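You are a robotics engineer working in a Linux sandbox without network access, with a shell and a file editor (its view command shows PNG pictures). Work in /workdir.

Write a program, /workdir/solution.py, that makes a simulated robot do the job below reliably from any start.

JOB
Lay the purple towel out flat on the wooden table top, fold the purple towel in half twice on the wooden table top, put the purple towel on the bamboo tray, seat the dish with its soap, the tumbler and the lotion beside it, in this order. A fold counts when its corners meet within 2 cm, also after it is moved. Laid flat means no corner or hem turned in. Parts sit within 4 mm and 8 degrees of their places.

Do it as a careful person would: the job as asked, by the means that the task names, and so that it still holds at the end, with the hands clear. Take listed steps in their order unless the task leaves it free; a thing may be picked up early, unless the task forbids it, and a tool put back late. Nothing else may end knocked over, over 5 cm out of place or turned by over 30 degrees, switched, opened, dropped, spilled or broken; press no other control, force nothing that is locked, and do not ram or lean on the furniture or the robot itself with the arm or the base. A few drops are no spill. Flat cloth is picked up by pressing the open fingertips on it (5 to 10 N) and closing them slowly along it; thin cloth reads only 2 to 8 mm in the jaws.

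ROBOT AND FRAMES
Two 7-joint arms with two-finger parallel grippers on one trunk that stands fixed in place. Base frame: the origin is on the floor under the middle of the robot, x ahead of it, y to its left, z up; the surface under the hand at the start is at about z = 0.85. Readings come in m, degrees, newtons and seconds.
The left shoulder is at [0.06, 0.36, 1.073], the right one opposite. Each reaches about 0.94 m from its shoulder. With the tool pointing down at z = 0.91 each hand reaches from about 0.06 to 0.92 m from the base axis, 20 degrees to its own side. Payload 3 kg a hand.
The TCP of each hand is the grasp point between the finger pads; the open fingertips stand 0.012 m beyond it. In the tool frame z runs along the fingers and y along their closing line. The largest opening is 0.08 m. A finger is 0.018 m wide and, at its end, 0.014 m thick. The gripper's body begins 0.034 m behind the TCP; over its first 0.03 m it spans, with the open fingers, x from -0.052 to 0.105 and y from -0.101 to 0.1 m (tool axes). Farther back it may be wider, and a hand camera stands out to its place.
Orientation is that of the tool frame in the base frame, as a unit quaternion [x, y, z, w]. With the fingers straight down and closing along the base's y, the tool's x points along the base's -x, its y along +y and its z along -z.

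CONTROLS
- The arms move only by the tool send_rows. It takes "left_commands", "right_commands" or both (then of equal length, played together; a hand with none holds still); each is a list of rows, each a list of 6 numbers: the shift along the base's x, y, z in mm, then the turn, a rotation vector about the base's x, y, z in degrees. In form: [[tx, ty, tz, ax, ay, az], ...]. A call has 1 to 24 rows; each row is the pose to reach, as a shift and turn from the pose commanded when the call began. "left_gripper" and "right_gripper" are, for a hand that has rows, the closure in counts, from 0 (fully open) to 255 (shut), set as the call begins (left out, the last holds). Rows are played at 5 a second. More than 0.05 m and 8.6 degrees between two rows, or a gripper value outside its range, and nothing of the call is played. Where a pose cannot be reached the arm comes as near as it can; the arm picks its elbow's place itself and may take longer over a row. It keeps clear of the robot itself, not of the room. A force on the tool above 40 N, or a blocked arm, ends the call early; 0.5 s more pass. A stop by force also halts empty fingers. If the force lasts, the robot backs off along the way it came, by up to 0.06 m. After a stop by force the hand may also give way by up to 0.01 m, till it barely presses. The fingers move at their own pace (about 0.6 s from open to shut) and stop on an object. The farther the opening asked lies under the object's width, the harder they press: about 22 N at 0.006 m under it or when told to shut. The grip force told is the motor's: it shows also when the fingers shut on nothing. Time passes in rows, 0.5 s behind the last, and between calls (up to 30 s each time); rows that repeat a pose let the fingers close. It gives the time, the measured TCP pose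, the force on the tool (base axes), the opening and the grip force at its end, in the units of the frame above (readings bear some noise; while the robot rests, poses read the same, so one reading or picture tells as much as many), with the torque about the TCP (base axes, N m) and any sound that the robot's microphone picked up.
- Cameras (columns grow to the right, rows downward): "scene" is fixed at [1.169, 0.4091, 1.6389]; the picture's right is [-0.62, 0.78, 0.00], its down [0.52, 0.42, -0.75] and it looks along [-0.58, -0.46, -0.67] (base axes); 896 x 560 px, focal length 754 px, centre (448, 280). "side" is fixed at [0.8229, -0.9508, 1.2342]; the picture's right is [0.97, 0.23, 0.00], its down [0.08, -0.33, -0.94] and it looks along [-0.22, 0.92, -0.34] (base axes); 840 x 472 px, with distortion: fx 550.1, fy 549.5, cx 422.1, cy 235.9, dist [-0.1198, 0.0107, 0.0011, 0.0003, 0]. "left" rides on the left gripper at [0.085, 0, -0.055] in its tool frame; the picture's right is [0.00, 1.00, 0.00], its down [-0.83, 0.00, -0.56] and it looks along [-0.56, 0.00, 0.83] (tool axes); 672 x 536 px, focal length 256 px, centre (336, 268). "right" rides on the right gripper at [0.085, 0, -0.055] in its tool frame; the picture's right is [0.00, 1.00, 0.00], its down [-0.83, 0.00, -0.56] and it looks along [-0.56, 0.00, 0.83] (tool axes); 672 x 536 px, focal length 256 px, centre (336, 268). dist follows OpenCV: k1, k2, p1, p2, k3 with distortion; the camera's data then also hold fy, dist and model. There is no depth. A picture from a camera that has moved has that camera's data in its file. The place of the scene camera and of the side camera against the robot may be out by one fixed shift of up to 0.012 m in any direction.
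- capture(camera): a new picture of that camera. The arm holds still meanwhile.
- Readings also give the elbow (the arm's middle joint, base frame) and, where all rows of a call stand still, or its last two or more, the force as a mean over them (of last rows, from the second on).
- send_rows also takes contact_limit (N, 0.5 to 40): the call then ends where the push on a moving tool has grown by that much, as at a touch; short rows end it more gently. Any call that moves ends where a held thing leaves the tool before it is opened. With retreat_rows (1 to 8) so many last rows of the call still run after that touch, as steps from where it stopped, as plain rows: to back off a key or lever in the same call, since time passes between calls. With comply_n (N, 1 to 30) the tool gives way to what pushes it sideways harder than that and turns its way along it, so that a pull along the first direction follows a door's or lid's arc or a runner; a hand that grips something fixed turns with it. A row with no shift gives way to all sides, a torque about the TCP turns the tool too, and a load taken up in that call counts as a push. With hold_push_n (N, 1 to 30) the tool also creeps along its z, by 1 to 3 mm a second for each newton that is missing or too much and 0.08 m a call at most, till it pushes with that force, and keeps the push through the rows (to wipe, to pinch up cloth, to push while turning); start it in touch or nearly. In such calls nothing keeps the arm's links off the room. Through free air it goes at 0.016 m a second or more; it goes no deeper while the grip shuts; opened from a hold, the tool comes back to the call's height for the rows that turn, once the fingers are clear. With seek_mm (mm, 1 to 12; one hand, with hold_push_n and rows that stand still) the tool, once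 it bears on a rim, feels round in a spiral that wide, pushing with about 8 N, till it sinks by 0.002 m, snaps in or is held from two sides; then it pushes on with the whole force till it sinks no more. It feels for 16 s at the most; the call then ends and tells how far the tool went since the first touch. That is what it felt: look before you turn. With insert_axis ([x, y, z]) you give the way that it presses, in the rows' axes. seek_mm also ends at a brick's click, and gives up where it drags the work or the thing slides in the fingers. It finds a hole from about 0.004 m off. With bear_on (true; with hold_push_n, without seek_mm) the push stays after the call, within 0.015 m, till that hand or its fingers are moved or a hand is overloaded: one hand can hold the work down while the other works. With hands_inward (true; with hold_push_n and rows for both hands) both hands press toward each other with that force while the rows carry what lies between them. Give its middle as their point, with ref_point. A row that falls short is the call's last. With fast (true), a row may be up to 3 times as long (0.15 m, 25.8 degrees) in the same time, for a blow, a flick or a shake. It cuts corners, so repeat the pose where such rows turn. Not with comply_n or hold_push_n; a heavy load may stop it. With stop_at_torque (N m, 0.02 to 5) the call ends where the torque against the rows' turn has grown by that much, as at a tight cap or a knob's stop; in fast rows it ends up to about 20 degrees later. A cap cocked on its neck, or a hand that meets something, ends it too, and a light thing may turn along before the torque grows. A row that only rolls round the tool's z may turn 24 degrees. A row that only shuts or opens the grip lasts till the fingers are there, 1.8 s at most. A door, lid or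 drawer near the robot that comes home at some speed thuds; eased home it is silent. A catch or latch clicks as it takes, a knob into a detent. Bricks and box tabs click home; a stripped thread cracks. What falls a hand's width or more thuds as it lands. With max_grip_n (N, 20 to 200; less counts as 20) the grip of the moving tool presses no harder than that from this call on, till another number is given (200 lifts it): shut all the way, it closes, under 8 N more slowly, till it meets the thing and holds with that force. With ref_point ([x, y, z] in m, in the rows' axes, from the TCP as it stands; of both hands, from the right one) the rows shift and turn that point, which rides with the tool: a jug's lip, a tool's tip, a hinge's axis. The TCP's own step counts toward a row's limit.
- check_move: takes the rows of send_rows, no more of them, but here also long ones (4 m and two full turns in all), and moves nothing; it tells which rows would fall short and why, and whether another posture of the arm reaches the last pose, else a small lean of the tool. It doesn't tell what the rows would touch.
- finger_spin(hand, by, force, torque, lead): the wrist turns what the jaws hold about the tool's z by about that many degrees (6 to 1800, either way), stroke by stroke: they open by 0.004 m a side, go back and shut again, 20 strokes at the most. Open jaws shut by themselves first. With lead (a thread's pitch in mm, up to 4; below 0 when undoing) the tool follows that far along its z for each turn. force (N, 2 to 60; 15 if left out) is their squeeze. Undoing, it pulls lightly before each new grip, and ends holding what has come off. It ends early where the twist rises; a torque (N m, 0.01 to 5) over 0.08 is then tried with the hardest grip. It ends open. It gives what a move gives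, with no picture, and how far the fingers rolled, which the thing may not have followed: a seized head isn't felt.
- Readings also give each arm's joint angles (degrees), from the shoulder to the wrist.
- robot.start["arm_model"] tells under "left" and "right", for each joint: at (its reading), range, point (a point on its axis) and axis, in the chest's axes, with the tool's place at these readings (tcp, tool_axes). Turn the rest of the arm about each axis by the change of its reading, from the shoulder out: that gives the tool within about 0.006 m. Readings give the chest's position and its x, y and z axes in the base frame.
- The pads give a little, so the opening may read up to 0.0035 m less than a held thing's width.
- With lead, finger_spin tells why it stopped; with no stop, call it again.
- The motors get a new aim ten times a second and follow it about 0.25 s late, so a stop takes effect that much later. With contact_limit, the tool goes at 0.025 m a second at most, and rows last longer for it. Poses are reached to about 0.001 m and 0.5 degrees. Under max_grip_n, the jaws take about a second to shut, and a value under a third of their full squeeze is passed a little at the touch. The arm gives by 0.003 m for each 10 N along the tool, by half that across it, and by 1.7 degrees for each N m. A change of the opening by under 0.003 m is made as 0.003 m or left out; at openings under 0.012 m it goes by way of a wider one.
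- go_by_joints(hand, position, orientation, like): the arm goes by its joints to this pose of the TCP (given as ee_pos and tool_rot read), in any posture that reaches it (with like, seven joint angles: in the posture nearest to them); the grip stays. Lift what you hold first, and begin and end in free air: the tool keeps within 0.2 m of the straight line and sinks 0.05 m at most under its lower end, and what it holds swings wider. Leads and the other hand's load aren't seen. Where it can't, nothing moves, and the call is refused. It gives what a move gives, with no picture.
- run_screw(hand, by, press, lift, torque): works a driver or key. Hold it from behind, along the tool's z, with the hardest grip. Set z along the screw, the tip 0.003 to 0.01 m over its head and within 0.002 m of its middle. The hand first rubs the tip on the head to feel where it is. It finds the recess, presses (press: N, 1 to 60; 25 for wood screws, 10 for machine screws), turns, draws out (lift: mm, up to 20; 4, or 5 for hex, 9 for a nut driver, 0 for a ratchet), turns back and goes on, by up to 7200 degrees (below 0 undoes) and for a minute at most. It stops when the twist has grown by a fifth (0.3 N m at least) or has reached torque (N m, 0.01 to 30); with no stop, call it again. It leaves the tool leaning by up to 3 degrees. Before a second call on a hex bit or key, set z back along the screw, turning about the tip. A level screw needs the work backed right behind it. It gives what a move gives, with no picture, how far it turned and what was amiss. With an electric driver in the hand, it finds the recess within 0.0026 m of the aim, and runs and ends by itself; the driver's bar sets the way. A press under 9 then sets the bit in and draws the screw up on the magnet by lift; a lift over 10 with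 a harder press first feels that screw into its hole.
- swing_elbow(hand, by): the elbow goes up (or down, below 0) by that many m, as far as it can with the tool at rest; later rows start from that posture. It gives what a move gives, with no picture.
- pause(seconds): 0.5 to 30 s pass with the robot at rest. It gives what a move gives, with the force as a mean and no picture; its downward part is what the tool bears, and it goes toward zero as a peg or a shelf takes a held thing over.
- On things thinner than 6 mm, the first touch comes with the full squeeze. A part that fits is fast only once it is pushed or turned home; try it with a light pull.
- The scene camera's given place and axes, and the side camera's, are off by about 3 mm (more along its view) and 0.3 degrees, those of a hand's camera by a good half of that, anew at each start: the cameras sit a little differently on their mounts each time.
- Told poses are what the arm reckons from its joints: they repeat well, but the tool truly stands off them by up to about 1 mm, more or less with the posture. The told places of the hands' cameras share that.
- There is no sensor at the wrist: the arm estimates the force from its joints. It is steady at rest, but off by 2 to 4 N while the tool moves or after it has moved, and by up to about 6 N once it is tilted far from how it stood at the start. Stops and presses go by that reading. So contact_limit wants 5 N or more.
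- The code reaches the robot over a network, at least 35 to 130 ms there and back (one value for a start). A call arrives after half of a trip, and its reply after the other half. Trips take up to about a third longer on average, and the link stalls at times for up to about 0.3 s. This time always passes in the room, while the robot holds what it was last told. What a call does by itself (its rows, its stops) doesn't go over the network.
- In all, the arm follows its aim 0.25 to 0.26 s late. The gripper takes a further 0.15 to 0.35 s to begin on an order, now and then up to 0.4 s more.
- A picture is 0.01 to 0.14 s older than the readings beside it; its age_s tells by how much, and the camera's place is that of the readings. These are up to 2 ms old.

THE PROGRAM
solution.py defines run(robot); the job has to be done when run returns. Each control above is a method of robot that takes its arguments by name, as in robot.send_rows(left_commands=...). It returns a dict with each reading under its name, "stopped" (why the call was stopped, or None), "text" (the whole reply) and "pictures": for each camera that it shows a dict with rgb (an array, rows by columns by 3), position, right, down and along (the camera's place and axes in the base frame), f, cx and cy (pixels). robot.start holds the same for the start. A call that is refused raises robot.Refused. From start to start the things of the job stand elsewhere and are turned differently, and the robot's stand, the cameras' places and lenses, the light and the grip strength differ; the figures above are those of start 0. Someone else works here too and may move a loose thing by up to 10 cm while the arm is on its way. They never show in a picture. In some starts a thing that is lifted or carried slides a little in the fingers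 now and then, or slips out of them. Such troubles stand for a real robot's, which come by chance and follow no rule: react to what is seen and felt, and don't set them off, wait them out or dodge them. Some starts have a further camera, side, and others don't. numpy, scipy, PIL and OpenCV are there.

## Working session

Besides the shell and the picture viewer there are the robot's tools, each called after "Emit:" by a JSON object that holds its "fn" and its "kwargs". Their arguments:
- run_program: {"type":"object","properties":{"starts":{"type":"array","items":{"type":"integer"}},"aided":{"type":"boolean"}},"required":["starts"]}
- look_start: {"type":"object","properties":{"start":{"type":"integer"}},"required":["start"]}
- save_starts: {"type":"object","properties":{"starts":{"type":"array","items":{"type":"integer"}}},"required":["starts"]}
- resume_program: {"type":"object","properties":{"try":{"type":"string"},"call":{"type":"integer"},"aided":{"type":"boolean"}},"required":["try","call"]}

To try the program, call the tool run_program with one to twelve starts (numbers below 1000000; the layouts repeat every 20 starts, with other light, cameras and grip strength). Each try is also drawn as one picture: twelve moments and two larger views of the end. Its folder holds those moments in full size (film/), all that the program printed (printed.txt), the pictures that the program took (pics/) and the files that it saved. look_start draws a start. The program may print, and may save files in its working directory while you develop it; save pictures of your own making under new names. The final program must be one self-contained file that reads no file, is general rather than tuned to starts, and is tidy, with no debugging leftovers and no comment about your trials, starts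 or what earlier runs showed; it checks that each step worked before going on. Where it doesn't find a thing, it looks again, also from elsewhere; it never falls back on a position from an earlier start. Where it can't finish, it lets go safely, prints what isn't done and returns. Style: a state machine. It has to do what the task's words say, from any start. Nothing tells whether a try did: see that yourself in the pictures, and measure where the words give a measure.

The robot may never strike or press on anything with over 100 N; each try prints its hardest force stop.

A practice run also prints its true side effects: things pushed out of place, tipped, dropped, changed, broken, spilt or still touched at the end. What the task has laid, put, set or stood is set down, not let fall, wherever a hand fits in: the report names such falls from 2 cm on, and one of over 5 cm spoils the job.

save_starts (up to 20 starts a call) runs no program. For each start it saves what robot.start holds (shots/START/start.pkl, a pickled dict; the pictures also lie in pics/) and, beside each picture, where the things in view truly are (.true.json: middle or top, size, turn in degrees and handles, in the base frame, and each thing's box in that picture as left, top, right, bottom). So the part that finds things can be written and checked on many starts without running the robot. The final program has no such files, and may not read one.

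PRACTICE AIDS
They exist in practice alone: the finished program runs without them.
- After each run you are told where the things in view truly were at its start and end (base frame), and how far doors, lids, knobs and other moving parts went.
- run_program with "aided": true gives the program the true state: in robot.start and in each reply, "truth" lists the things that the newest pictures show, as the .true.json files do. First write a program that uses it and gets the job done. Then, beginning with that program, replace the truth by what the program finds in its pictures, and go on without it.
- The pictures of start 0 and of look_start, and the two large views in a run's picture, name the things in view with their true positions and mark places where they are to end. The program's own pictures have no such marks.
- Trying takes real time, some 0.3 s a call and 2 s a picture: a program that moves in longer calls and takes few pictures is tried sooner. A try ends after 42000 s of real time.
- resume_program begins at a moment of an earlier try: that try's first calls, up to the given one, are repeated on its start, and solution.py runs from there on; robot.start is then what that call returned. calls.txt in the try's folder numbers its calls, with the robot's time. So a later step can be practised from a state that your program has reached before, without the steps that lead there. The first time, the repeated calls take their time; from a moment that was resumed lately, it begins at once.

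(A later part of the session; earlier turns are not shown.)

Emit:
{"fn": "run_program", "kwargs": {"starts": [100,101,102,103,104,105,106,107,112,113,117,118], "aided": true}}

```text
start 100: the program ran to its end; ended at 230 s after 154 calls; force stops 0; side effects: none; picture: runs/026_start100/film.png
truly, at the start (base frame, m): purple towel middle [0.654, 0.28, 0.862], its own corners [[0.699, 0.144, 0.853], [0.707, 0.143, 0.871], [0.661, 0.422, 0.877], [0.587, 0.414, 0.853]], 31% lying open; wooden table top top [0.935, -0.3, 0.85], turned -90.0 degrees; bamboo tray top [0.815, -0.317, 0.856], turned -90.0 degrees; ribbed soap dish middle [0.608, -0.259, 0.864], turned 1.0 degrees; guest soap middle [0.611, -0.363, 0.867], turned -54.0 degrees; teal tumbler middle [0.613, -0.445, 0.894], turned -89.0 degrees; guest lotion bottle middle [0.591, -0.506, 0.894], turned -99.0 degrees; guest goods tray middle [0.611, -0.371, 0.854], turned -89.0 degrees; bamboo guest tray middle [0.815, -0.37, 0.863], turned -90.0 degrees
truly, at the end (base frame, m): purple towel middle [0.81, -0.313, 0.873], its own corners [[0.889, -0.251, 0.872], [0.891, -0.258, 0.877], [0.9, -0.244, 0.863], [0.89, -0.252, 0.866]], 24% lying open; wooden table top top [0.935, -0.3, 0.85], turned -90.0 degrees; bamboo tray top [0.815, -0.316, 0.856], turned -90.0 degrees; ribbed soap dish middle [0.748, -0.477, 0.865], turned 90.0 degrees; guest soap middle [0.737, -0.467, 0.886], turned -87.0 degrees; teal tumbler middle [0.613, -0.445, 0.894], turned -89.0 degrees; guest lotion bottle middle [0.591, -0.506, 0.894], turned -99.0 degrees; guest goods tray middle [0.611, -0.371, 0.854], turned -89.0 degrees; bamboo guest tray middle [0.815, -0.37, 0.863], turned -90.0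 degrees; orange tablet middle [0.859, 0.335, 0.857], turned 90.0 degrees; pink tablet middle [0.88, 0.314, 0.857], turned 90.0 degrees; tablet dish middle [0.88, 0.335, 0.857], turned 90.0 degrees; white tablet middle [0.88, 0.356, 0.857], turned 90.0 degrees; yellow tablet middle [0.901, 0.335, 0.857], turned 90.0 degrees; foundation brush middle [0.96, 0.157, 0.857], turned 87.0 degrees; powder brush middle [1.0, 0.157, 0.86], turned 94.0 degrees
truly, parts that move: nail lamp start button slides from 0 (shut) to 3 (open) mm: -0 at the start, -0 to -0 on the way, -0 at the end; tweezers leg turns from 6 (shut) to 0 (open) degrees: -0 at the start, -0 to -0 on the way, -0 at the end; battery tester button slides from 0 (shut) to 3 (open) mm: -0 at the start, -0 to -0 on the way, -0 at the end; toothbrush button slides from 0 (shut) to 3 (open) mm: -0 at the start, -0 to -0 on the way, -0 at the end

start 101: the program ran to its end; ended at 229 s after 160 calls; force stops 0; side effects: none; picture: runs/026_start101/film.png
truly, at the start (base frame, m): purple towel middle [0.501, 0.351, 0.862], its own corners [[0.514, 0.209, 0.853], [0.521, 0.206, 0.871], [0.54, 0.488, 0.878], [0.466, 0.497, 0.853]], 31% lying open; wooden table top top [0.835, -0.15, 0.85], turned -90.0 degrees; bamboo tray top [0.715, -0.167, 0.856], turned -90.0 degrees; ribbed soap dish middle [0.516, -0.127, 0.864], turned -2.0 degrees; guest soap middle [0.513, -0.23, 0.867], turned -57.0 degrees; teal tumbler middle [0.51, -0.312, 0.894], turned -92.0 degrees; guest lotion bottle middle [0.507, -0.378, 0.894], turned -92.0 degrees; guest goods tray middle [0.512, -0.238, 0.854], turned -92.0 degrees; bamboo guest tray middle [0.715, -0.22, 0.863], turned -90.0 degrees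; orange tablet middle [0.759, 0.485, 0.857], turned 90.0 degrees; pink tablet middle [0.78, 0.464, 0.857], turned 90.0 degrees; foundation brush middle [0.86, 0.307, 0.857], turned 87.0 degrees
truly, at the end (base frame, m): purple towel middle [0.709, -0.166, 0.869], its own corners [[0.795, -0.099, 0.872], [0.795, -0.108, 0.878], [0.799, -0.09, 0.862], [0.792, -0.096, 0.866]], 27% lying open; wooden table top top [0.835, -0.15, 0.85], turned -90.0 degrees; bamboo tray top [0.715, -0.166, 0.856], turned -90.0 degrees; ribbed soap dish middle [0.647, -0.328, 0.865], turned -90.0 degrees; guest soap middle [0.647, -0.328, 0.877], turned -90.0 degrees; teal tumbler middle [0.733, -0.328, 0.895], turned -92.0 degrees; guest lotion bottle middle [0.507, -0.378, 0.894], turned -92.0 degrees; guest goods tray middle [0.512, -0.238, 0.854], turned -92.0 degrees; orange tablet middle [0.759, 0.485, 0.857], turned 90.0 degrees; pink tablet middle [0.78, 0.464, 0.857], turned 90.0 degrees; tablet dish middle [0.78, 0.485, 0.857], turned 90.0 degrees; white tablet middle [0.78, 0.506, 0.857], turned 90.0 degrees; yellow tablet middle [0.801, 0.485, 0.857], turned 90.0 degrees; bamboo guest tray middle [0.715, -0.22, 0.863], turned -90.0 degrees; foundation brush middle [0.86, 0.307, 0.857], turned 87.0 degrees; powder brush middle [0.9, 0.307, 0.86], turned 94.0 degrees
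truly, parts that move: nail lamp start button slides from 0 (shut) to 3 (open) mm: -0 at the start, -0 to -0 on the way, -0 at the end; tweezers leg turns from 6 (shut) to 0 (open) degrees: -0 at the start, -0 to -0 on the way, -0 at the end; battery tester button slides from 0 (shut) to 3 (open) mm: -0 at the start, -0 to -0 on the way, -0 at the end; toothbrush button slides from 0 (shut) to 3 (open) mm: -0 at the start, -0 to -0 on the way, -0 at the end

start 102: the program ran to its end; ended at 269 s after 192 calls; force stops 0; side effects: none; picture: runs/026_start102/film.png
truly, at the start (base frame, m): purple towel middle [0.507, 0.228, 0.862], its own corners [[0.495, 0.086, 0.853], [0.501, 0.082, 0.871], [0.569, 0.357, 0.877], [0.498, 0.378, 0.853]], 31% lying open; wooden table top top [0.785, -0.3, 0.85], turned -90.0 degrees; bamboo tray top [0.665, -0.316, 0.856], turned -90.0 degrees; ribbed soap dish middle [0.46, -0.247, 0.864], turned 1.0 degrees; guest soap middle [0.462, -0.351, 0.867], turned -54.0 degrees; teal tumbler middle [0.447, -0.441, 0.894], turned 179.0 degrees; guest lotion bottle middle [0.465, -0.499, 0.894], turned -89.0 degrees; guest goods tray middle [0.462, -0.359, 0.854], turned -89.0 degrees; bamboo guest tray middle [0.665, -0.37, 0.863], turned -90.0 degrees
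truly, at the end (base frame, m): purple towel middle [0.657, -0.304, 0.87], its own corners [[0.744, -0.248, 0.872], [0.744, -0.255, 0.878], [0.752, -0.227, 0.861], [0.741, -0.244, 0.867]], 28% lying open; wooden table top top [0.785, -0.3, 0.85], turned -90.0 degrees; bamboo tray top [0.665, -0.317, 0.856], turned -90.0 degrees; ribbed soap dish middle [0.597, -0.479, 0.865], turned 90.0 degrees; guest soap middle [0.598, -0.479, 0.877], turned -90.0 degrees; teal tumbler middle [0.683, -0.479, 0.895], turned 179.0 degrees; guest lotion bottle middle [0.752, -0.48, 0.895], turned -89.0 degrees; bamboo guest tray middle [0.665, -0.371, 0.863], turned -90.0 degrees; guest goods tray middle [0.462, -0.359, 0.854], turned -89.0 degrees; orange tablet middle [0.709, 0.335, 0.857], turned 90.0 degrees; pink tablet middle [0.73, 0.314, 0.857], turned 90.0 degrees; tablet dish middle [0.73, 0.335, 0.857], turned 90.0 degrees; white tablet middle [0.73, 0.356, 0.857], turned 90.0 degrees; yellow tablet middle [0.751, 0.335, 0.857], turned 90.0 degrees; foundation brush middle [0.81, 0.157, 0.857], turned 87.0 degrees; powder brush middle [0.85, 0.157, 0.86], turned 94.0 degrees
truly, parts that move: nail lamp start button slides from 0 (shut) to 3 (open) mm: -0 at the start, -0 to -0 on the way, -0 at the end; toothbrush button slides from 0 (shut) to 3 (open) mm: -0 at the start, -0 to -0 on the way, -0 at the end; tweezers leg turns from 6 (shut) to 0 (open) degrees: -0 at the start, -0 to -0 on the way, -0 at the end

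start 103: the program ran to its end; ended at 205 s after 143 calls; force stops 0; side effects: none; picture: runs/026_start103/film.png
truly, at the start (base frame, m): purple towel middle [0.565, 0.33, 0.862], its own corners [[0.61, 0.194, 0.853], [0.617, 0.193, 0.871], [0.572, 0.472, 0.877], [0.498, 0.464, 0.853]], 31% lying open; wooden table top top [0.835, -0.2, 0.85], turned -90.0 degrees; bamboo tray top [0.715, -0.217, 0.856], turned -90.0 degrees; ribbed soap dish middle [0.519, -0.174, 0.864], turned -2.0 degrees; guest soap middle [0.515, -0.278, 0.867], turned -57.0 degrees; teal tumbler middle [0.512, -0.36, 0.894], turned -92.0 degrees; guest lotion bottle middle [0.51, -0.426, 0.894], turned -92.0 degrees; guest goods tray middle [0.515, -0.286, 0.854], turned -92.0 degrees; bamboo guest tray middle [0.715, -0.27, 0.863], turned -90.0 degrees; worn brush head middle [0.948, 0.1, 1.043], turned -90.0 degrees; foundation brush middle [0.86, 0.257, 0.857], turned 87.0 degrees; toothbrush button middle [0.935, 0.1, 0.95], slid to -0.0 (shut 0.0, open 0.003); pink tablet middle [0.78, 0.414, 0.857], turned 90.0 degrees; orange tablet middle [0.759, 0.435, 0.857], turned 90.0 degrees
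truly, at the end (base frame, m): purple towel middle [0.707, -0.221, 0.876], its own corners [[0.789, -0.165, 0.872], [0.787, -0.172, 0.877], [0.793, -0.151, 0.861], [0.789, -0.16, 0.866]], 20% lying open; wooden table top top [0.835, -0.2, 0.85], turned -90.0 degrees; bamboo tray top [0.715, -0.216, 0.856], turned -90.0 degrees; ribbed soap dish middle [0.647, -0.379, 0.865], turned 90.0 degrees; guest soap middle [0.515, -0.278, 0.867], turned -57.0 degrees; teal tumbler middle [0.512, -0.36, 0.894], turned -92.0 degrees; guest lotion bottle middle [0.51, -0.426, 0.894], turned -92.0 degrees; guest goods tray middle [0.515, -0.286, 0.854], turned -92.0 degrees; bamboo guest tray middle [0.715, -0.27, 0.863], turned -90.0 degrees; orange tablet middle [0.759, 0.435, 0.857], turned 90.0 degrees; pink tablet middle [0.78, 0.414, 0.857], turned 90.0 degrees; tablet dish middle [0.78, 0.435, 0.857], turned 90.0 degrees; foundation brush middle [0.86, 0.257, 0.857], turned 87.0 degrees; powder brush middle [0.9, 0.257, 0.86], turned 94.0 degrees; water jug middle [0.767, 0.6, 0.915], turned 180.0 degrees; toothbrush button middle [0.935, 0.1, 0.95], slid to -0.0 (shut 0.0, open 0.003)
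truly, parts that move: toothbrush button slides from 0 (shut) to 3 (open) mm: -0 at the start, -0 to -0 on the way, -0 at the end; nail lamp start button slides from 0 (shut) to 3 (open) mm: -0 at the start, -0 to -0 on the way, -0 at the end; tweezers leg turns from 6 (shut) to 0 (open) degrees: -0 at the start, -0 to -0 on the way, -0 at the end; battery tester button slides from 0 (shut) to 3 (open) mm: -0 at the start, -0 to -0 on the way, -0 at the end

start 104: the program ran to its end; ended at 264 s after 169 calls; force stops 0; side effects: none; picture: runs/026_start104/film.png
truly, at the start (base frame, m): purple towel middle [0.613, 0.349, 0.862], its own corners [[0.589, 0.208, 0.853], [0.595, 0.204, 0.871], [0.686, 0.472, 0.877], [0.616, 0.499, 0.853]], 31% lying open; wooden table top top [0.885, -0.15, 0.85], turned -90.0 degrees; bamboo tray top [0.765, -0.166, 0.856], turned -90.0 degrees; ribbed soap dish middle [0.556, -0.118, 0.864], turned -3.0 degrees; guest soap middle [0.551, -0.222, 0.867], turned -58.0 degrees; teal tumbler middle [0.547, -0.304, 0.894], turned -93.0 degrees; guest lotion bottle middle [0.543, -0.37, 0.894], turned -93.0 degrees; bamboo guest tray middle [0.765, -0.22, 0.863], turned -90.0 degrees; guest goods tray middle [0.55, -0.23, 0.854], turned -93.0 degrees
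truly, at the end (base frame, m): purple towel middle [0.759, -0.159, 0.87], its own corners [[0.845, -0.094, 0.872], [0.842, -0.104, 0.878], [0.85, -0.085, 0.862], [0.842, -0.089, 0.866]], 26% lying open; wooden table top top [0.885, -0.15, 0.85], turned -90.0 degrees; bamboo tray top [0.765, -0.166, 0.856], turned -90.0 degrees; ribbed soap dish middle [0.697, -0.329, 0.865], turned -90.0 degrees; guest soap middle [0.698, -0.329, 0.877], turned -90.0 degrees; teal tumbler middle [0.785, -0.327, 0.895], turned -93.0 degrees; guest lotion bottle middle [0.852, -0.327, 0.895], turned -93.0 degrees; bamboo guest tray middle [0.765, -0.22, 0.863], turned -90.0 degrees; orange tablet middle [0.809, 0.485, 0.857], turned 90.0 degrees; guest goods tray middle [0.55, -0.23, 0.854], turned -93.0 degrees; pink tablet middle [0.83, 0.464, 0.857], turned 90.0 degrees; tablet dish middle [0.83, 0.485, 0.857], turned 90.0 degrees; white tablet middle [0.83, 0.506, 0.857], turned 90.0 degrees; yellow tablet middle [0.851, 0.485, 0.857], turned 90.0 degrees; foundation brush middle [0.91, 0.307, 0.857], turned 87.0 degrees; powder brush middle [0.95, 0.307, 0.86], turned 94.0 degrees
truly, parts that move: nail lamp start button slides from 0 (shut) to 3 (open) mm: -0 at the start, -0 to -0 on the way, -0 at the end; tweezers leg turns from 6 (shut) to 0 (open) degrees: -0 at the start, -0 to -0 on the way, -0 at the end; battery tester button slides from 0 (shut) to 3 (open) mm: -0 at the start, -0 to -0 on the way, -0 at the end; toothbrush button slides from 0 (shut) to 3 (open) mm: -0 at the start, -0 to -0 on the way, -0 at the end

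start 105: the program ran to its end; ended at 249 s after 167 calls; force stops 0; side effects: none; picture: runs/026_start105/film.png
truly, at the start (base frame, m): purple towel middle [0.672, 0.428, 0.862], its own corners [[0.669, 0.285, 0.853], [0.676, 0.282, 0.871], [0.726, 0.561, 0.878], [0.654, 0.577, 0.853]], 31% lying open; wooden table top top [0.885, -0.1, 0.85], turned -90.0 degrees; bamboo tray top [0.765, -0.116, 0.856], turned -90.0 degrees; ribbed soap dish middle [0.546, -0.081, 0.864], turned 4.0 degrees; guest soap middle [0.554, -0.185, 0.867], turned -51.0 degrees; teal tumbler middle [0.561, -0.267, 0.894], turned -86.0 degrees; guest lotion bottle middle [0.566, -0.332, 0.894], turned -86.0 degrees; guest goods tray middle [0.555, -0.193, 0.854], turned -86.0 degrees; bamboo guest tray middle [0.765, -0.17, 0.863], turned -90.0 degrees
truly, at the end (base frame, m): purple towel middle [0.76, -0.116, 0.869], its own corners [[0.847, -0.052, 0.872], [0.846, -0.061, 0.878], [0.853, -0.047, 0.862], [0.847, -0.054, 0.866]], 28% lying open; wooden table top top [0.885, -0.1, 0.85], turned -90.0 degrees; bamboo tray top [0.765, -0.116, 0.856], turned -90.0 degrees; ribbed soap dish middle [0.697, -0.278, 0.865], turned 90.0 degrees; guest soap middle [0.697, -0.279, 0.877], turned -90.0 degrees; teal tumbler middle [0.785, -0.277, 0.895], turned -86.0 degrees; guest lotion bottle middle [0.852, -0.278, 0.895], turned -86.0 degrees; bamboo guest tray middle [0.765, -0.17, 0.863], turned -90.0 degrees; guest goods tray middle [0.555, -0.193, 0.854], turned -86.0 degrees; tablet dish middle [0.83, 0.535, 0.857], turned 90.0 degrees; foundation brush middle [0.91, 0.357, 0.857], turned 87.0 degrees; powder brush middle [0.95, 0.357, 0.86], turned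 94.0 degrees; water jug middle [0.817, 0.7, 0.915], turned -180.0 degrees; nail lamp start button middle [1.067, -0.351, 0.958], slid to -0.0 (shut 0.0, open 0.003); battery charger middle [1.095, -0.115, 0.869], turned -90.0 degrees; nail lamp middle [1.1, -0.315, 0.903], turned -90.0 degrees
truly, parts that move: nail lamp start button slides from 0 (shut) to 3 (open) mm: -0 at the start, -0 to -0 on the way, -0 at the end; tweezers leg turns from 6 (shut) to 0 (open) degrees: -0 at the start, -0 to -0 on the way, -0 at the end; battery tester button slides from 0 (shut) to 3 (open) mm: -0 at the start, -0 to -0 on the way, -0 at the end; toothbrush button slides from 0 (shut) to 3 (open) mm: -0 at the start, -0 to -0 on the way, -0 at the end; brush washer start button slides from 0 (shut) to 3 (open) mm: -0 at the start, -0 to -0 on the way, -0 at the end

start 106: the program ran to its end; ended at 122 s after 97 calls; force stops 0; side effects: none; picture: runs/026_start106/film.png
truly, at the start (base frame, m): purple towel middle [0.517, 0.452, 0.862], its own corners [[0.512, 0.309, 0.853], [0.519, 0.306, 0.871], [0.573, 0.584, 0.878], [0.5, 0.601, 0.853]], 30% lying open; wooden table top top [0.785, -0.15, 0.85], turned -90.0 degrees; bamboo tray top [0.665, -0.166, 0.856], turned -90.0 degrees; ribbed soap dish middle [0.47, -0.107, 0.864], turned -5.0 degrees; guest soap middle [0.462, -0.211, 0.867], turned -60.0 degrees; teal tumbler middle [0.456, -0.293, 0.894], turned -95.0 degrees; guest lotion bottle middle [0.45, -0.358, 0.894], turned -95.0 degrees; guest goods tray middle [0.461, -0.219, 0.854], turned -95.0 degrees; bamboo guest tray middle [0.665, -0.22, 0.863], turned -90.0 degrees; worn brush head middle [0.898, 0.15, 1.043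], turned -90.0 degrees; toothbrush button middle [0.885, 0.15, 0.95], slid to -0.0 (shut 0.0, open 0.003); foundation brush middle [0.81, 0.307, 0.857], turned 87.0 degrees; electric toothbrush middle [0.9, 0.15, 0.925], turned -90.0 degrees; new brush head middle [0.862, 0.1, 0.892], turned 90.0 degrees; powder brush middle [0.85, 0.307, 0.86], turned 94.0 degrees; pink tablet middle [0.73, 0.464, 0.857], turned 90.0 degrees
truly, at the end (base frame, m): purple towel middle [0.52, 0.128, 0.855], its own corners [[0.527, -0.027, 0.859], [0.667, -0.013, 0.854], [0.655, 0.283, 0.856], [0.516, 0.266, 0.861]], 72% lying open; wooden table top top [0.785, -0.15, 0.85], turned -90.0 degrees; bamboo tray top [0.665, -0.166, 0.856], turned -90.0 degrees; ribbed soap dish middle [0.47, -0.107, 0.864], turned -5.0 degrees; guest soap middle [0.462, -0.211, 0.867], turned -60.0 degrees; teal tumbler middle [0.456, -0.293, 0.894], turned -95.0 degrees; guest lotion bottle middle [0.45, -0.358, 0.894], turned -95.0 degrees; guest goods tray middle [0.461, -0.219, 0.854], turned -95.0 degrees; bamboo guest tray middle [0.665, -0.22, 0.863], turned -90.0 degrees; orange tablet middle [0.709, 0.485, 0.857], turned 90.0 degrees; pink tablet middle [0.73, 0.464, 0.857], turned 90.0 degrees; new brush head middle [0.862, 0.1, 0.892], turned 90.0 degrees; foundation brush middle [0.81, 0.307, 0.857], turned 87.0 degrees; tablet dish middle [0.73, 0.485, 0.857], turned 90.0 degrees; toothbrush button middle [0.885, 0.15, 0.95], slid to -0.0 (shut 0.0, open 0.003); worn brush head middle [0.898, 0.15, 1.043], turned -90.0 degrees
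truly, parts that move: toothbrush button slides from 0 (shut) to 3 (open) mm: -0 at the start, -0 to -0 on the way, -0 at the end; nail lamp start button slides from 0 (shut) to 3 (open) mm: -0 at the start, -0 to -0 on the way, -0 at the end; tweezers leg turns from 6 (shut) to 0 (open) degrees: -0 at the start, -0 to -0 on the way, -0 at the end

start 107: the program ran to its end; ended at 279 s after 199 calls; force stops 0; side effects: none; picture: runs/026_start107/film.png
truly, at the start (base frame, m): purple towel middle [0.584, 0.321, 0.862], its own corners [[0.658, 0.198, 0.853], [0.665, 0.199, 0.871], [0.56, 0.462, 0.877], [0.49, 0.437, 0.853]], 31% lying open; wooden table top top [0.835, -0.25, 0.85], turned -90.0 degrees; bamboo tray top [0.715, -0.266, 0.856], turned -90.0 degrees; ribbed soap dish middle [0.494, -0.233, 0.864], turned 3.0 degrees; guest soap middle [0.501, -0.337, 0.867], turned -52.0 degrees; teal tumbler middle [0.506, -0.419, 0.894], turned -87.0 degrees; guest lotion bottle middle [0.51, -0.484, 0.894], turned -87.0 degrees; guest goods tray middle [0.501, -0.345, 0.854], turned -87.0 degrees; bamboo guest tray middle [0.715, -0.32, 0.863], turned -90.0 degrees; worn brush head middle [0.948, 0.05, 1.043], turned -90.0 degrees; toothbrush button middle [0.935, 0.05, 0.95], slid to -0.0 (shut 0.0, open 0.003); foundation brush middle [0.86, 0.207, 0.857], turned 87.0 degrees
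truly, at the end (base frame, m): purple towel middle [0.712, -0.254, 0.87], its own corners [[0.798, -0.194, 0.872], [0.795, -0.202, 0.877], [0.806, -0.175, 0.862], [0.8, -0.195, 0.866]], 27% lying open; wooden table top top [0.835, -0.25, 0.85], turned -90.0 degrees; bamboo tray top [0.715, -0.266, 0.856], turned -90.0 degrees; ribbed soap dish middle [0.648, -0.427, 0.865], turned 90.0 degrees; guest soap middle [0.649, -0.427, 0.877], turned -90.0 degrees; teal tumbler middle [0.735, -0.427, 0.895], turned -86.0 degrees; guest lotion bottle middle [0.512, -0.542, 0.868], turned 48.0 degrees; orange tablet middle [0.759, 0.385, 0.857], turned 90.0 degrees; pink tablet middle [0.78, 0.364, 0.857], turned 90.0 degrees; tablet dish middle [0.78, 0.385, 0.857], turned 90.0 degrees; white tablet middle [0.78, 0.406, 0.857], turned 90.0 degrees; yellow tablet middle [0.801, 0.385, 0.857], turned 90.0 degrees; bamboo guest tray middle [0.715, -0.32, 0.863], turned -90.0 degrees; foundation brush middle [0.86, 0.207, 0.857], turned 87.0 degrees; guest goods tray middle [0.501, -0.345, 0.854], turned -87.0 degrees; powder brush middle [0.9, 0.207, 0.86], turned 94.0 degrees
truly, parts that move: toothbrush button slides from 0 (shut) to 3 (open) mm: -0 at the start, -0 to -0 on the way, -0 at the end; nail lamp start button slides from 0 (shut) to 3 (open) mm: -0 at the start, -0 to -0 on the way, -0 at the end; tweezers leg turns from 6 (shut) to 0 (open) degrees: -0 at the start, -0 to -0 on the way, -0 at the end

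start 112: the program ran to its end; ended at 275 s after 260 calls; force stops 2, the hardest at 53 N; side effects: none; picture: runs/026_start112/film.png
truly, at the start (base frame, m): purple towel middle [0.683, 0.444, 0.862], its own corners [[0.679, 0.301, 0.853], [0.686, 0.298, 0.871], [0.738, 0.576, 0.878], [0.665, 0.593, 0.853]], 31% lying open; wooden table top top [0.935, -0.1, 0.85], turned -90.0 degrees; bamboo tray top [0.815, -0.116, 0.856], turned -90.0 degrees; ribbed soap dish middle [0.617, -0.063, 0.864], turned -3.0 degrees; guest soap middle [0.611, -0.167, 0.867], turned -58.0 degrees; teal tumbler middle [0.607, -0.249, 0.894], turned -93.0 degrees; guest lotion bottle middle [0.603, -0.315, 0.894], turned -93.0 degrees; guest goods tray middle [0.611, -0.175, 0.854], turned -93.0 degrees; bamboo guest tray middle [0.815, -0.17, 0.863], turned -90.0 degrees
truly, at the end (base frame, m): purple towel middle [0.699, 0.187, 0.853], its own corners [[0.55, 0.002, 0.853], [0.899, 0.07, 0.854], [0.848, 0.362, 0.857], [0.5, 0.295, 0.834]], 100% lying open; wooden table top top [0.935, -0.1, 0.85], turned -90.0 degrees; bamboo tray top [0.816, -0.111, 0.856], turned -90.0 degrees; ribbed soap dish middle [0.617, -0.063, 0.864], turned -3.0 degrees; guest soap middle [0.611, -0.167, 0.867], turned -58.0 degrees; teal tumbler middle [0.607, -0.249, 0.894], turned -93.0 degrees; guest lotion bottle middle [0.603, -0.315, 0.894], turned -93.0 degrees; guest goods tray middle [0.611, -0.175, 0.854], turned -93.0 degrees; foundation brush middle [0.96, 0.357, 0.857], turned 87.0 degrees; bamboo guest tray middle [0.816, -0.165, 0.863], turned -90.0 degrees; pink tablet middle [0.88, 0.514, 0.857], turned 90.0 degrees; orange tablet middle [0.859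, 0.535, 0.857], turned 90.0 degrees; new brush head middle [1.012, 0.15, 0.892], turned 90.0 degrees; tablet dish middle [0.88, 0.535, 0.857], turned 90.0 degrees; powder brush middle [1.0, 0.357, 0.86], turned 94.0 degrees; worn brush head middle [1.048, 0.2, 1.043], turned -90.0 degrees
truly, parts that move: nail lamp start button slides from 0 (shut) to 3 (open) mm: -0 at the start, -0 to -0 on the way, -0 at the end; tweezers leg turns from 6 (shut) to 0 (open) degrees: -0 at the start, -0 to -0 on the way, -0 at the end; battery tester button slides from 0 (shut) to 3 (open) mm: -0 at the start, -0 to -0 on the way, -0 at the end; toothbrush button slides from 0 (shut) to 3 (open) mm: -0 at the start, -0 to -0 on the way, -0 at the end

start 113: the program ran to its end; ended at 315 s after 207 calls; force stops 0; side effects: none; picture: runs/026_start113/film.png
truly, at the start (base frame, m): purple towel middle [0.53, 0.363, 0.862], its own corners [[0.511, 0.222, 0.853], [0.517, 0.218, 0.871], [0.599, 0.489, 0.877], [0.529, 0.513, 0.853]], 31% lying open; wooden table top top [0.785, -0.2, 0.85], turned -90.0 degrees; bamboo tray top [0.665, -0.216, 0.856], turned -90.0 degrees; ribbed soap dish middle [0.443, -0.162, 0.864], turned 2.0 degrees; guest soap middle [0.44, -0.243, 0.867], turned 98.0 degrees; teal tumbler middle [0.449, -0.348, 0.894], turned -88.0 degrees; guest lotion bottle middle [0.444, -0.42, 0.894], turned -165.0 degrees; guest goods tray middle [0.447, -0.274, 0.854], turned -88.0 degrees; bamboo guest tray middle [0.665, -0.27, 0.863], turned -90.0 degrees; worn brush head middle [0.898, 0.1, 1.043], turned -90.0 degrees; toothbrush button middle [0.885, 0.1, 0.95], slid to -0.0 (shut 0.0, open 0.003); foundation brush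 middle [0.81, 0.257, 0.857], turned 87.0 degrees; new brush head middle [0.862, 0.05, 0.892], turned 90.0 degrees; pink tablet middle [0.73, 0.414, 0.857], turned 90.0 degrees; electric toothbrush middle [0.9, 0.1, 0.925], turned -90.0 degrees; orange tablet middle [0.709, 0.435, 0.857], turned 90.0 degrees
truly, at the end (base frame, m): purple towel middle [0.656, -0.216, 0.875], its own corners [[0.737, -0.153, 0.872], [0.738, -0.165, 0.878], [0.742, -0.144, 0.861], [0.746, -0.156, 0.867]], 22% lying open; wooden table top top [0.785, -0.2, 0.85], turned -90.0 degrees; bamboo tray top [0.665, -0.216, 0.856], turned -90.0 degrees; ribbed soap dish middle [0.597, -0.378, 0.865], turned 90.0 degrees; guest soap middle [0.597, -0.378, 0.877], turned 90.0 degrees; teal tumbler middle [0.683, -0.378, 0.895], turned -89.0 degrees; guest lotion bottle middle [0.444, -0.42, 0.894], turned -165.0 degrees; guest goods tray middle [0.447, -0.274, 0.854], turned -88.0 degrees; orange tablet middle [0.709, 0.435, 0.857], turned 90.0 degrees; pink tablet middle [0.73, 0.414, 0.857], turned 90.0 degrees; tablet dish middle [0.73, 0.435, 0.857], turned 90.0 degrees; white tablet middle [0.73, 0.456, 0.857], turned 90.0 degrees; yellow tablet middle [0.751, 0.435, 0.857], turned 90.0 degrees; bamboo guest tray middle [0.665, -0.27, 0.863], turned -90.0 degrees; foundation brush middle [0.81, 0.257, 0.857], turned 87.0 degrees; powder brush middle [0.85, 0.257, 0.86], turned 94.0 degrees
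truly, parts that move: toothbrush button slides from 0 (shut) to 3 (open) mm: -0 at the start, -0 to -0 on the way, -0 at the end; tweezers leg turns from 6 (shut) to 0 (open) degrees: -0 at the start, -0 to -0 on the way, -0 at the end

start 117: the program ran to its end; ended at 245 s after 177 calls; force stops 0; side effects: none; picture: runs/026_start117/film.png
truly, at the start (base frame, m): purple towel middle [0.706, 0.242, 0.862], its own corners [[0.727, 0.101, 0.853], [0.734, 0.098, 0.871], [0.737, 0.381, 0.878], [0.663, 0.386, 0.853]], 31% lying open; wooden table top top [0.935, -0.25, 0.85], turned -90.0 degrees; bamboo tray top [0.815, -0.267, 0.856], turned -90.0 degrees; ribbed soap dish middle [0.62, -0.235, 0.864], turned -2.0 degrees; guest soap middle [0.617, -0.339, 0.867], turned -57.0 degrees; teal tumbler middle [0.614, -0.421, 0.894], turned -92.0 degrees; guest lotion bottle middle [0.611, -0.487, 0.894], turned -92.0 degrees; guest goods tray middle [0.616, -0.347, 0.854], turned -92.0 degrees
truly, at the end (base frame, m): purple towel middle [0.812, -0.259, 0.877], its own corners [[0.899, -0.219, 0.873], [0.881, -0.197, 0.868], [0.911, -0.22, 0.869], [0.898, -0.193, 0.86]], 20% lying open; wooden table top top [0.935, -0.25, 0.85], turned -90.0 degrees; bamboo tray top [0.815, -0.267, 0.856], turned -90.0 degrees; ribbed soap dish middle [0.746, -0.429, 0.865], turned 90.0 degrees; guest soap middle [0.617, -0.339, 0.867], turned -57.0 degrees; teal tumbler middle [0.614, -0.421, 0.894], turned -92.0 degrees; guest lotion bottle middle [0.611, -0.487, 0.894], turned -92.0 degrees; guest goods tray middle [0.616, -0.347, 0.854], turned -92.0 degrees; bamboo guest tray middle [0.815, -0.32, 0.863], turned -90.0 degrees; orange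 tablet middle [0.859, 0.385, 0.857], turned 90.0 degrees; pink tablet middle [0.88, 0.364, 0.857], turned 90.0 degrees; tablet dish middle [0.88, 0.385, 0.857], turned 90.0 degrees; white tablet middle [0.88, 0.406, 0.857], turned 90.0 degrees; yellow tablet middle [0.901, 0.385, 0.857], turned 90.0 degrees; foundation brush middle [0.96, 0.207, 0.857], turned 87.0 degrees; powder brush middle [1.0, 0.207, 0.86], turned 94.0 degrees
truly, parts that move: nail lamp start button slides from 0 (shut) to 3 (open) mm: -0 at the start, -0 to -0 on the way, -0 at the end; tweezers leg turns from 6 (shut) to 0 (open) degrees: -0 at the start, -0 to -0 on the way, -0 at the end; battery tester button slides from 0 (shut) to 3 (open) mm: -0 at the start, -0 to -0 on the way, -0 at the end; toothbrush button slides from 0 (shut) to 3 (open) mm: -0 at the start, -0 to -0 on the way, -0 at the end; brush washer start button slides from 0 (shut) to 3 (open) mm: -0 at the start, -0 to -0 on the way, -0 at the end

start 118: the program ran to its end; ended at 147 s after 135 calls; force stops 0; side effects: none; picture: runs/026_start118/film.png
truly, at the start (base frame, m): purple towel middle [0.548, 0.47, 0.862], its own corners [[0.604, 0.338, 0.853], [0.611, 0.338, 0.871], [0.543, 0.613, 0.877], [0.471, 0.598, 0.853]], 31% lying open; wooden table top top [0.785, -0.1, 0.85], turned -90.0 degrees; bamboo tray top [0.665, -0.116, 0.856], turned -90.0 degrees; ribbed soap dish middle [0.459, -0.057, 0.864], turned -4.0 degrees; guest soap middle [0.453, -0.16, 0.867], turned -59.0 degrees; teal tumbler middle [0.447, -0.242, 0.894], turned -94.0 degrees; guest lotion bottle middle [0.443, -0.308, 0.894], turned -94.0 degrees; bamboo guest tray middle [0.665, -0.17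, 0.863], turned -90.0 degrees; guest goods tray middle [0.452, -0.168, 0.854], turned -94.0 degrees; worn brush head middle [0.898, 0.2, 1.043], turned -90.0 degrees
truly, at the end (base frame, m): purple towel middle [0.534, 0.162, 0.853], its own corners [[0.353, 0.004, 0.846], [0.712, 0.014, 0.856], [0.709, 0.313, 0.858], [0.353, 0.299, 0.838]], 100% lying open; wooden table top top [0.785, -0.1, 0.85], turned -90.0 degrees; bamboo tray top [0.665, -0.116, 0.856], turned -90.0 degrees; ribbed soap dish middle [0.459, -0.057, 0.864], turned -4.0 degrees; guest soap middle [0.453, -0.16, 0.867], turned -59.0 degrees; teal tumbler middle [0.447, -0.242, 0.894], turned -94.0 degrees; guest lotion bottle middle [0.443, -0.308, 0.894], turned -94.0 degrees; guest goods tray middle [0.452, -0.168, 0.854], turned -94.0 degrees; bamboo guest tray middle [0.665, -0.17, 0.863], turned -90.0 degrees; new brush head middle [0.862, 0.15, 0.892], turned 90.0 degrees; toothbrush button middle [0.885, 0.2, 0.95], slid to -0.0 (shut 0.0, open 0.003); worn brush head middle [0.898, 0.2, 1.043], turned -90.0 degrees; orange tablet middle [0.709, 0.535, 0.857], turned 90.0 degrees; pink tablet middle [0.73, 0.514, 0.857], turned 90.0 degrees; foundation brush middle [0.81, 0.357, 0.857], turned 87.0 degrees; electric toothbrush middle [0.9, 0.2, 0.925], turned -90.0 degrees
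truly, parts that move: nail lamp start button slides from 0 (shut) to 3 (open) mm: -0 at the start, -0 to -0 on the way, -0 at the end; tweezers leg turns from 6 (shut) to 0 (open) degrees: -0 at the start, -0 to -0 on the way, -0 at the end; toothbrush button slides from 0 (shut) to 3 (open) mm: -0 at the start, -0 to -0 on the way, -0 at the end
```

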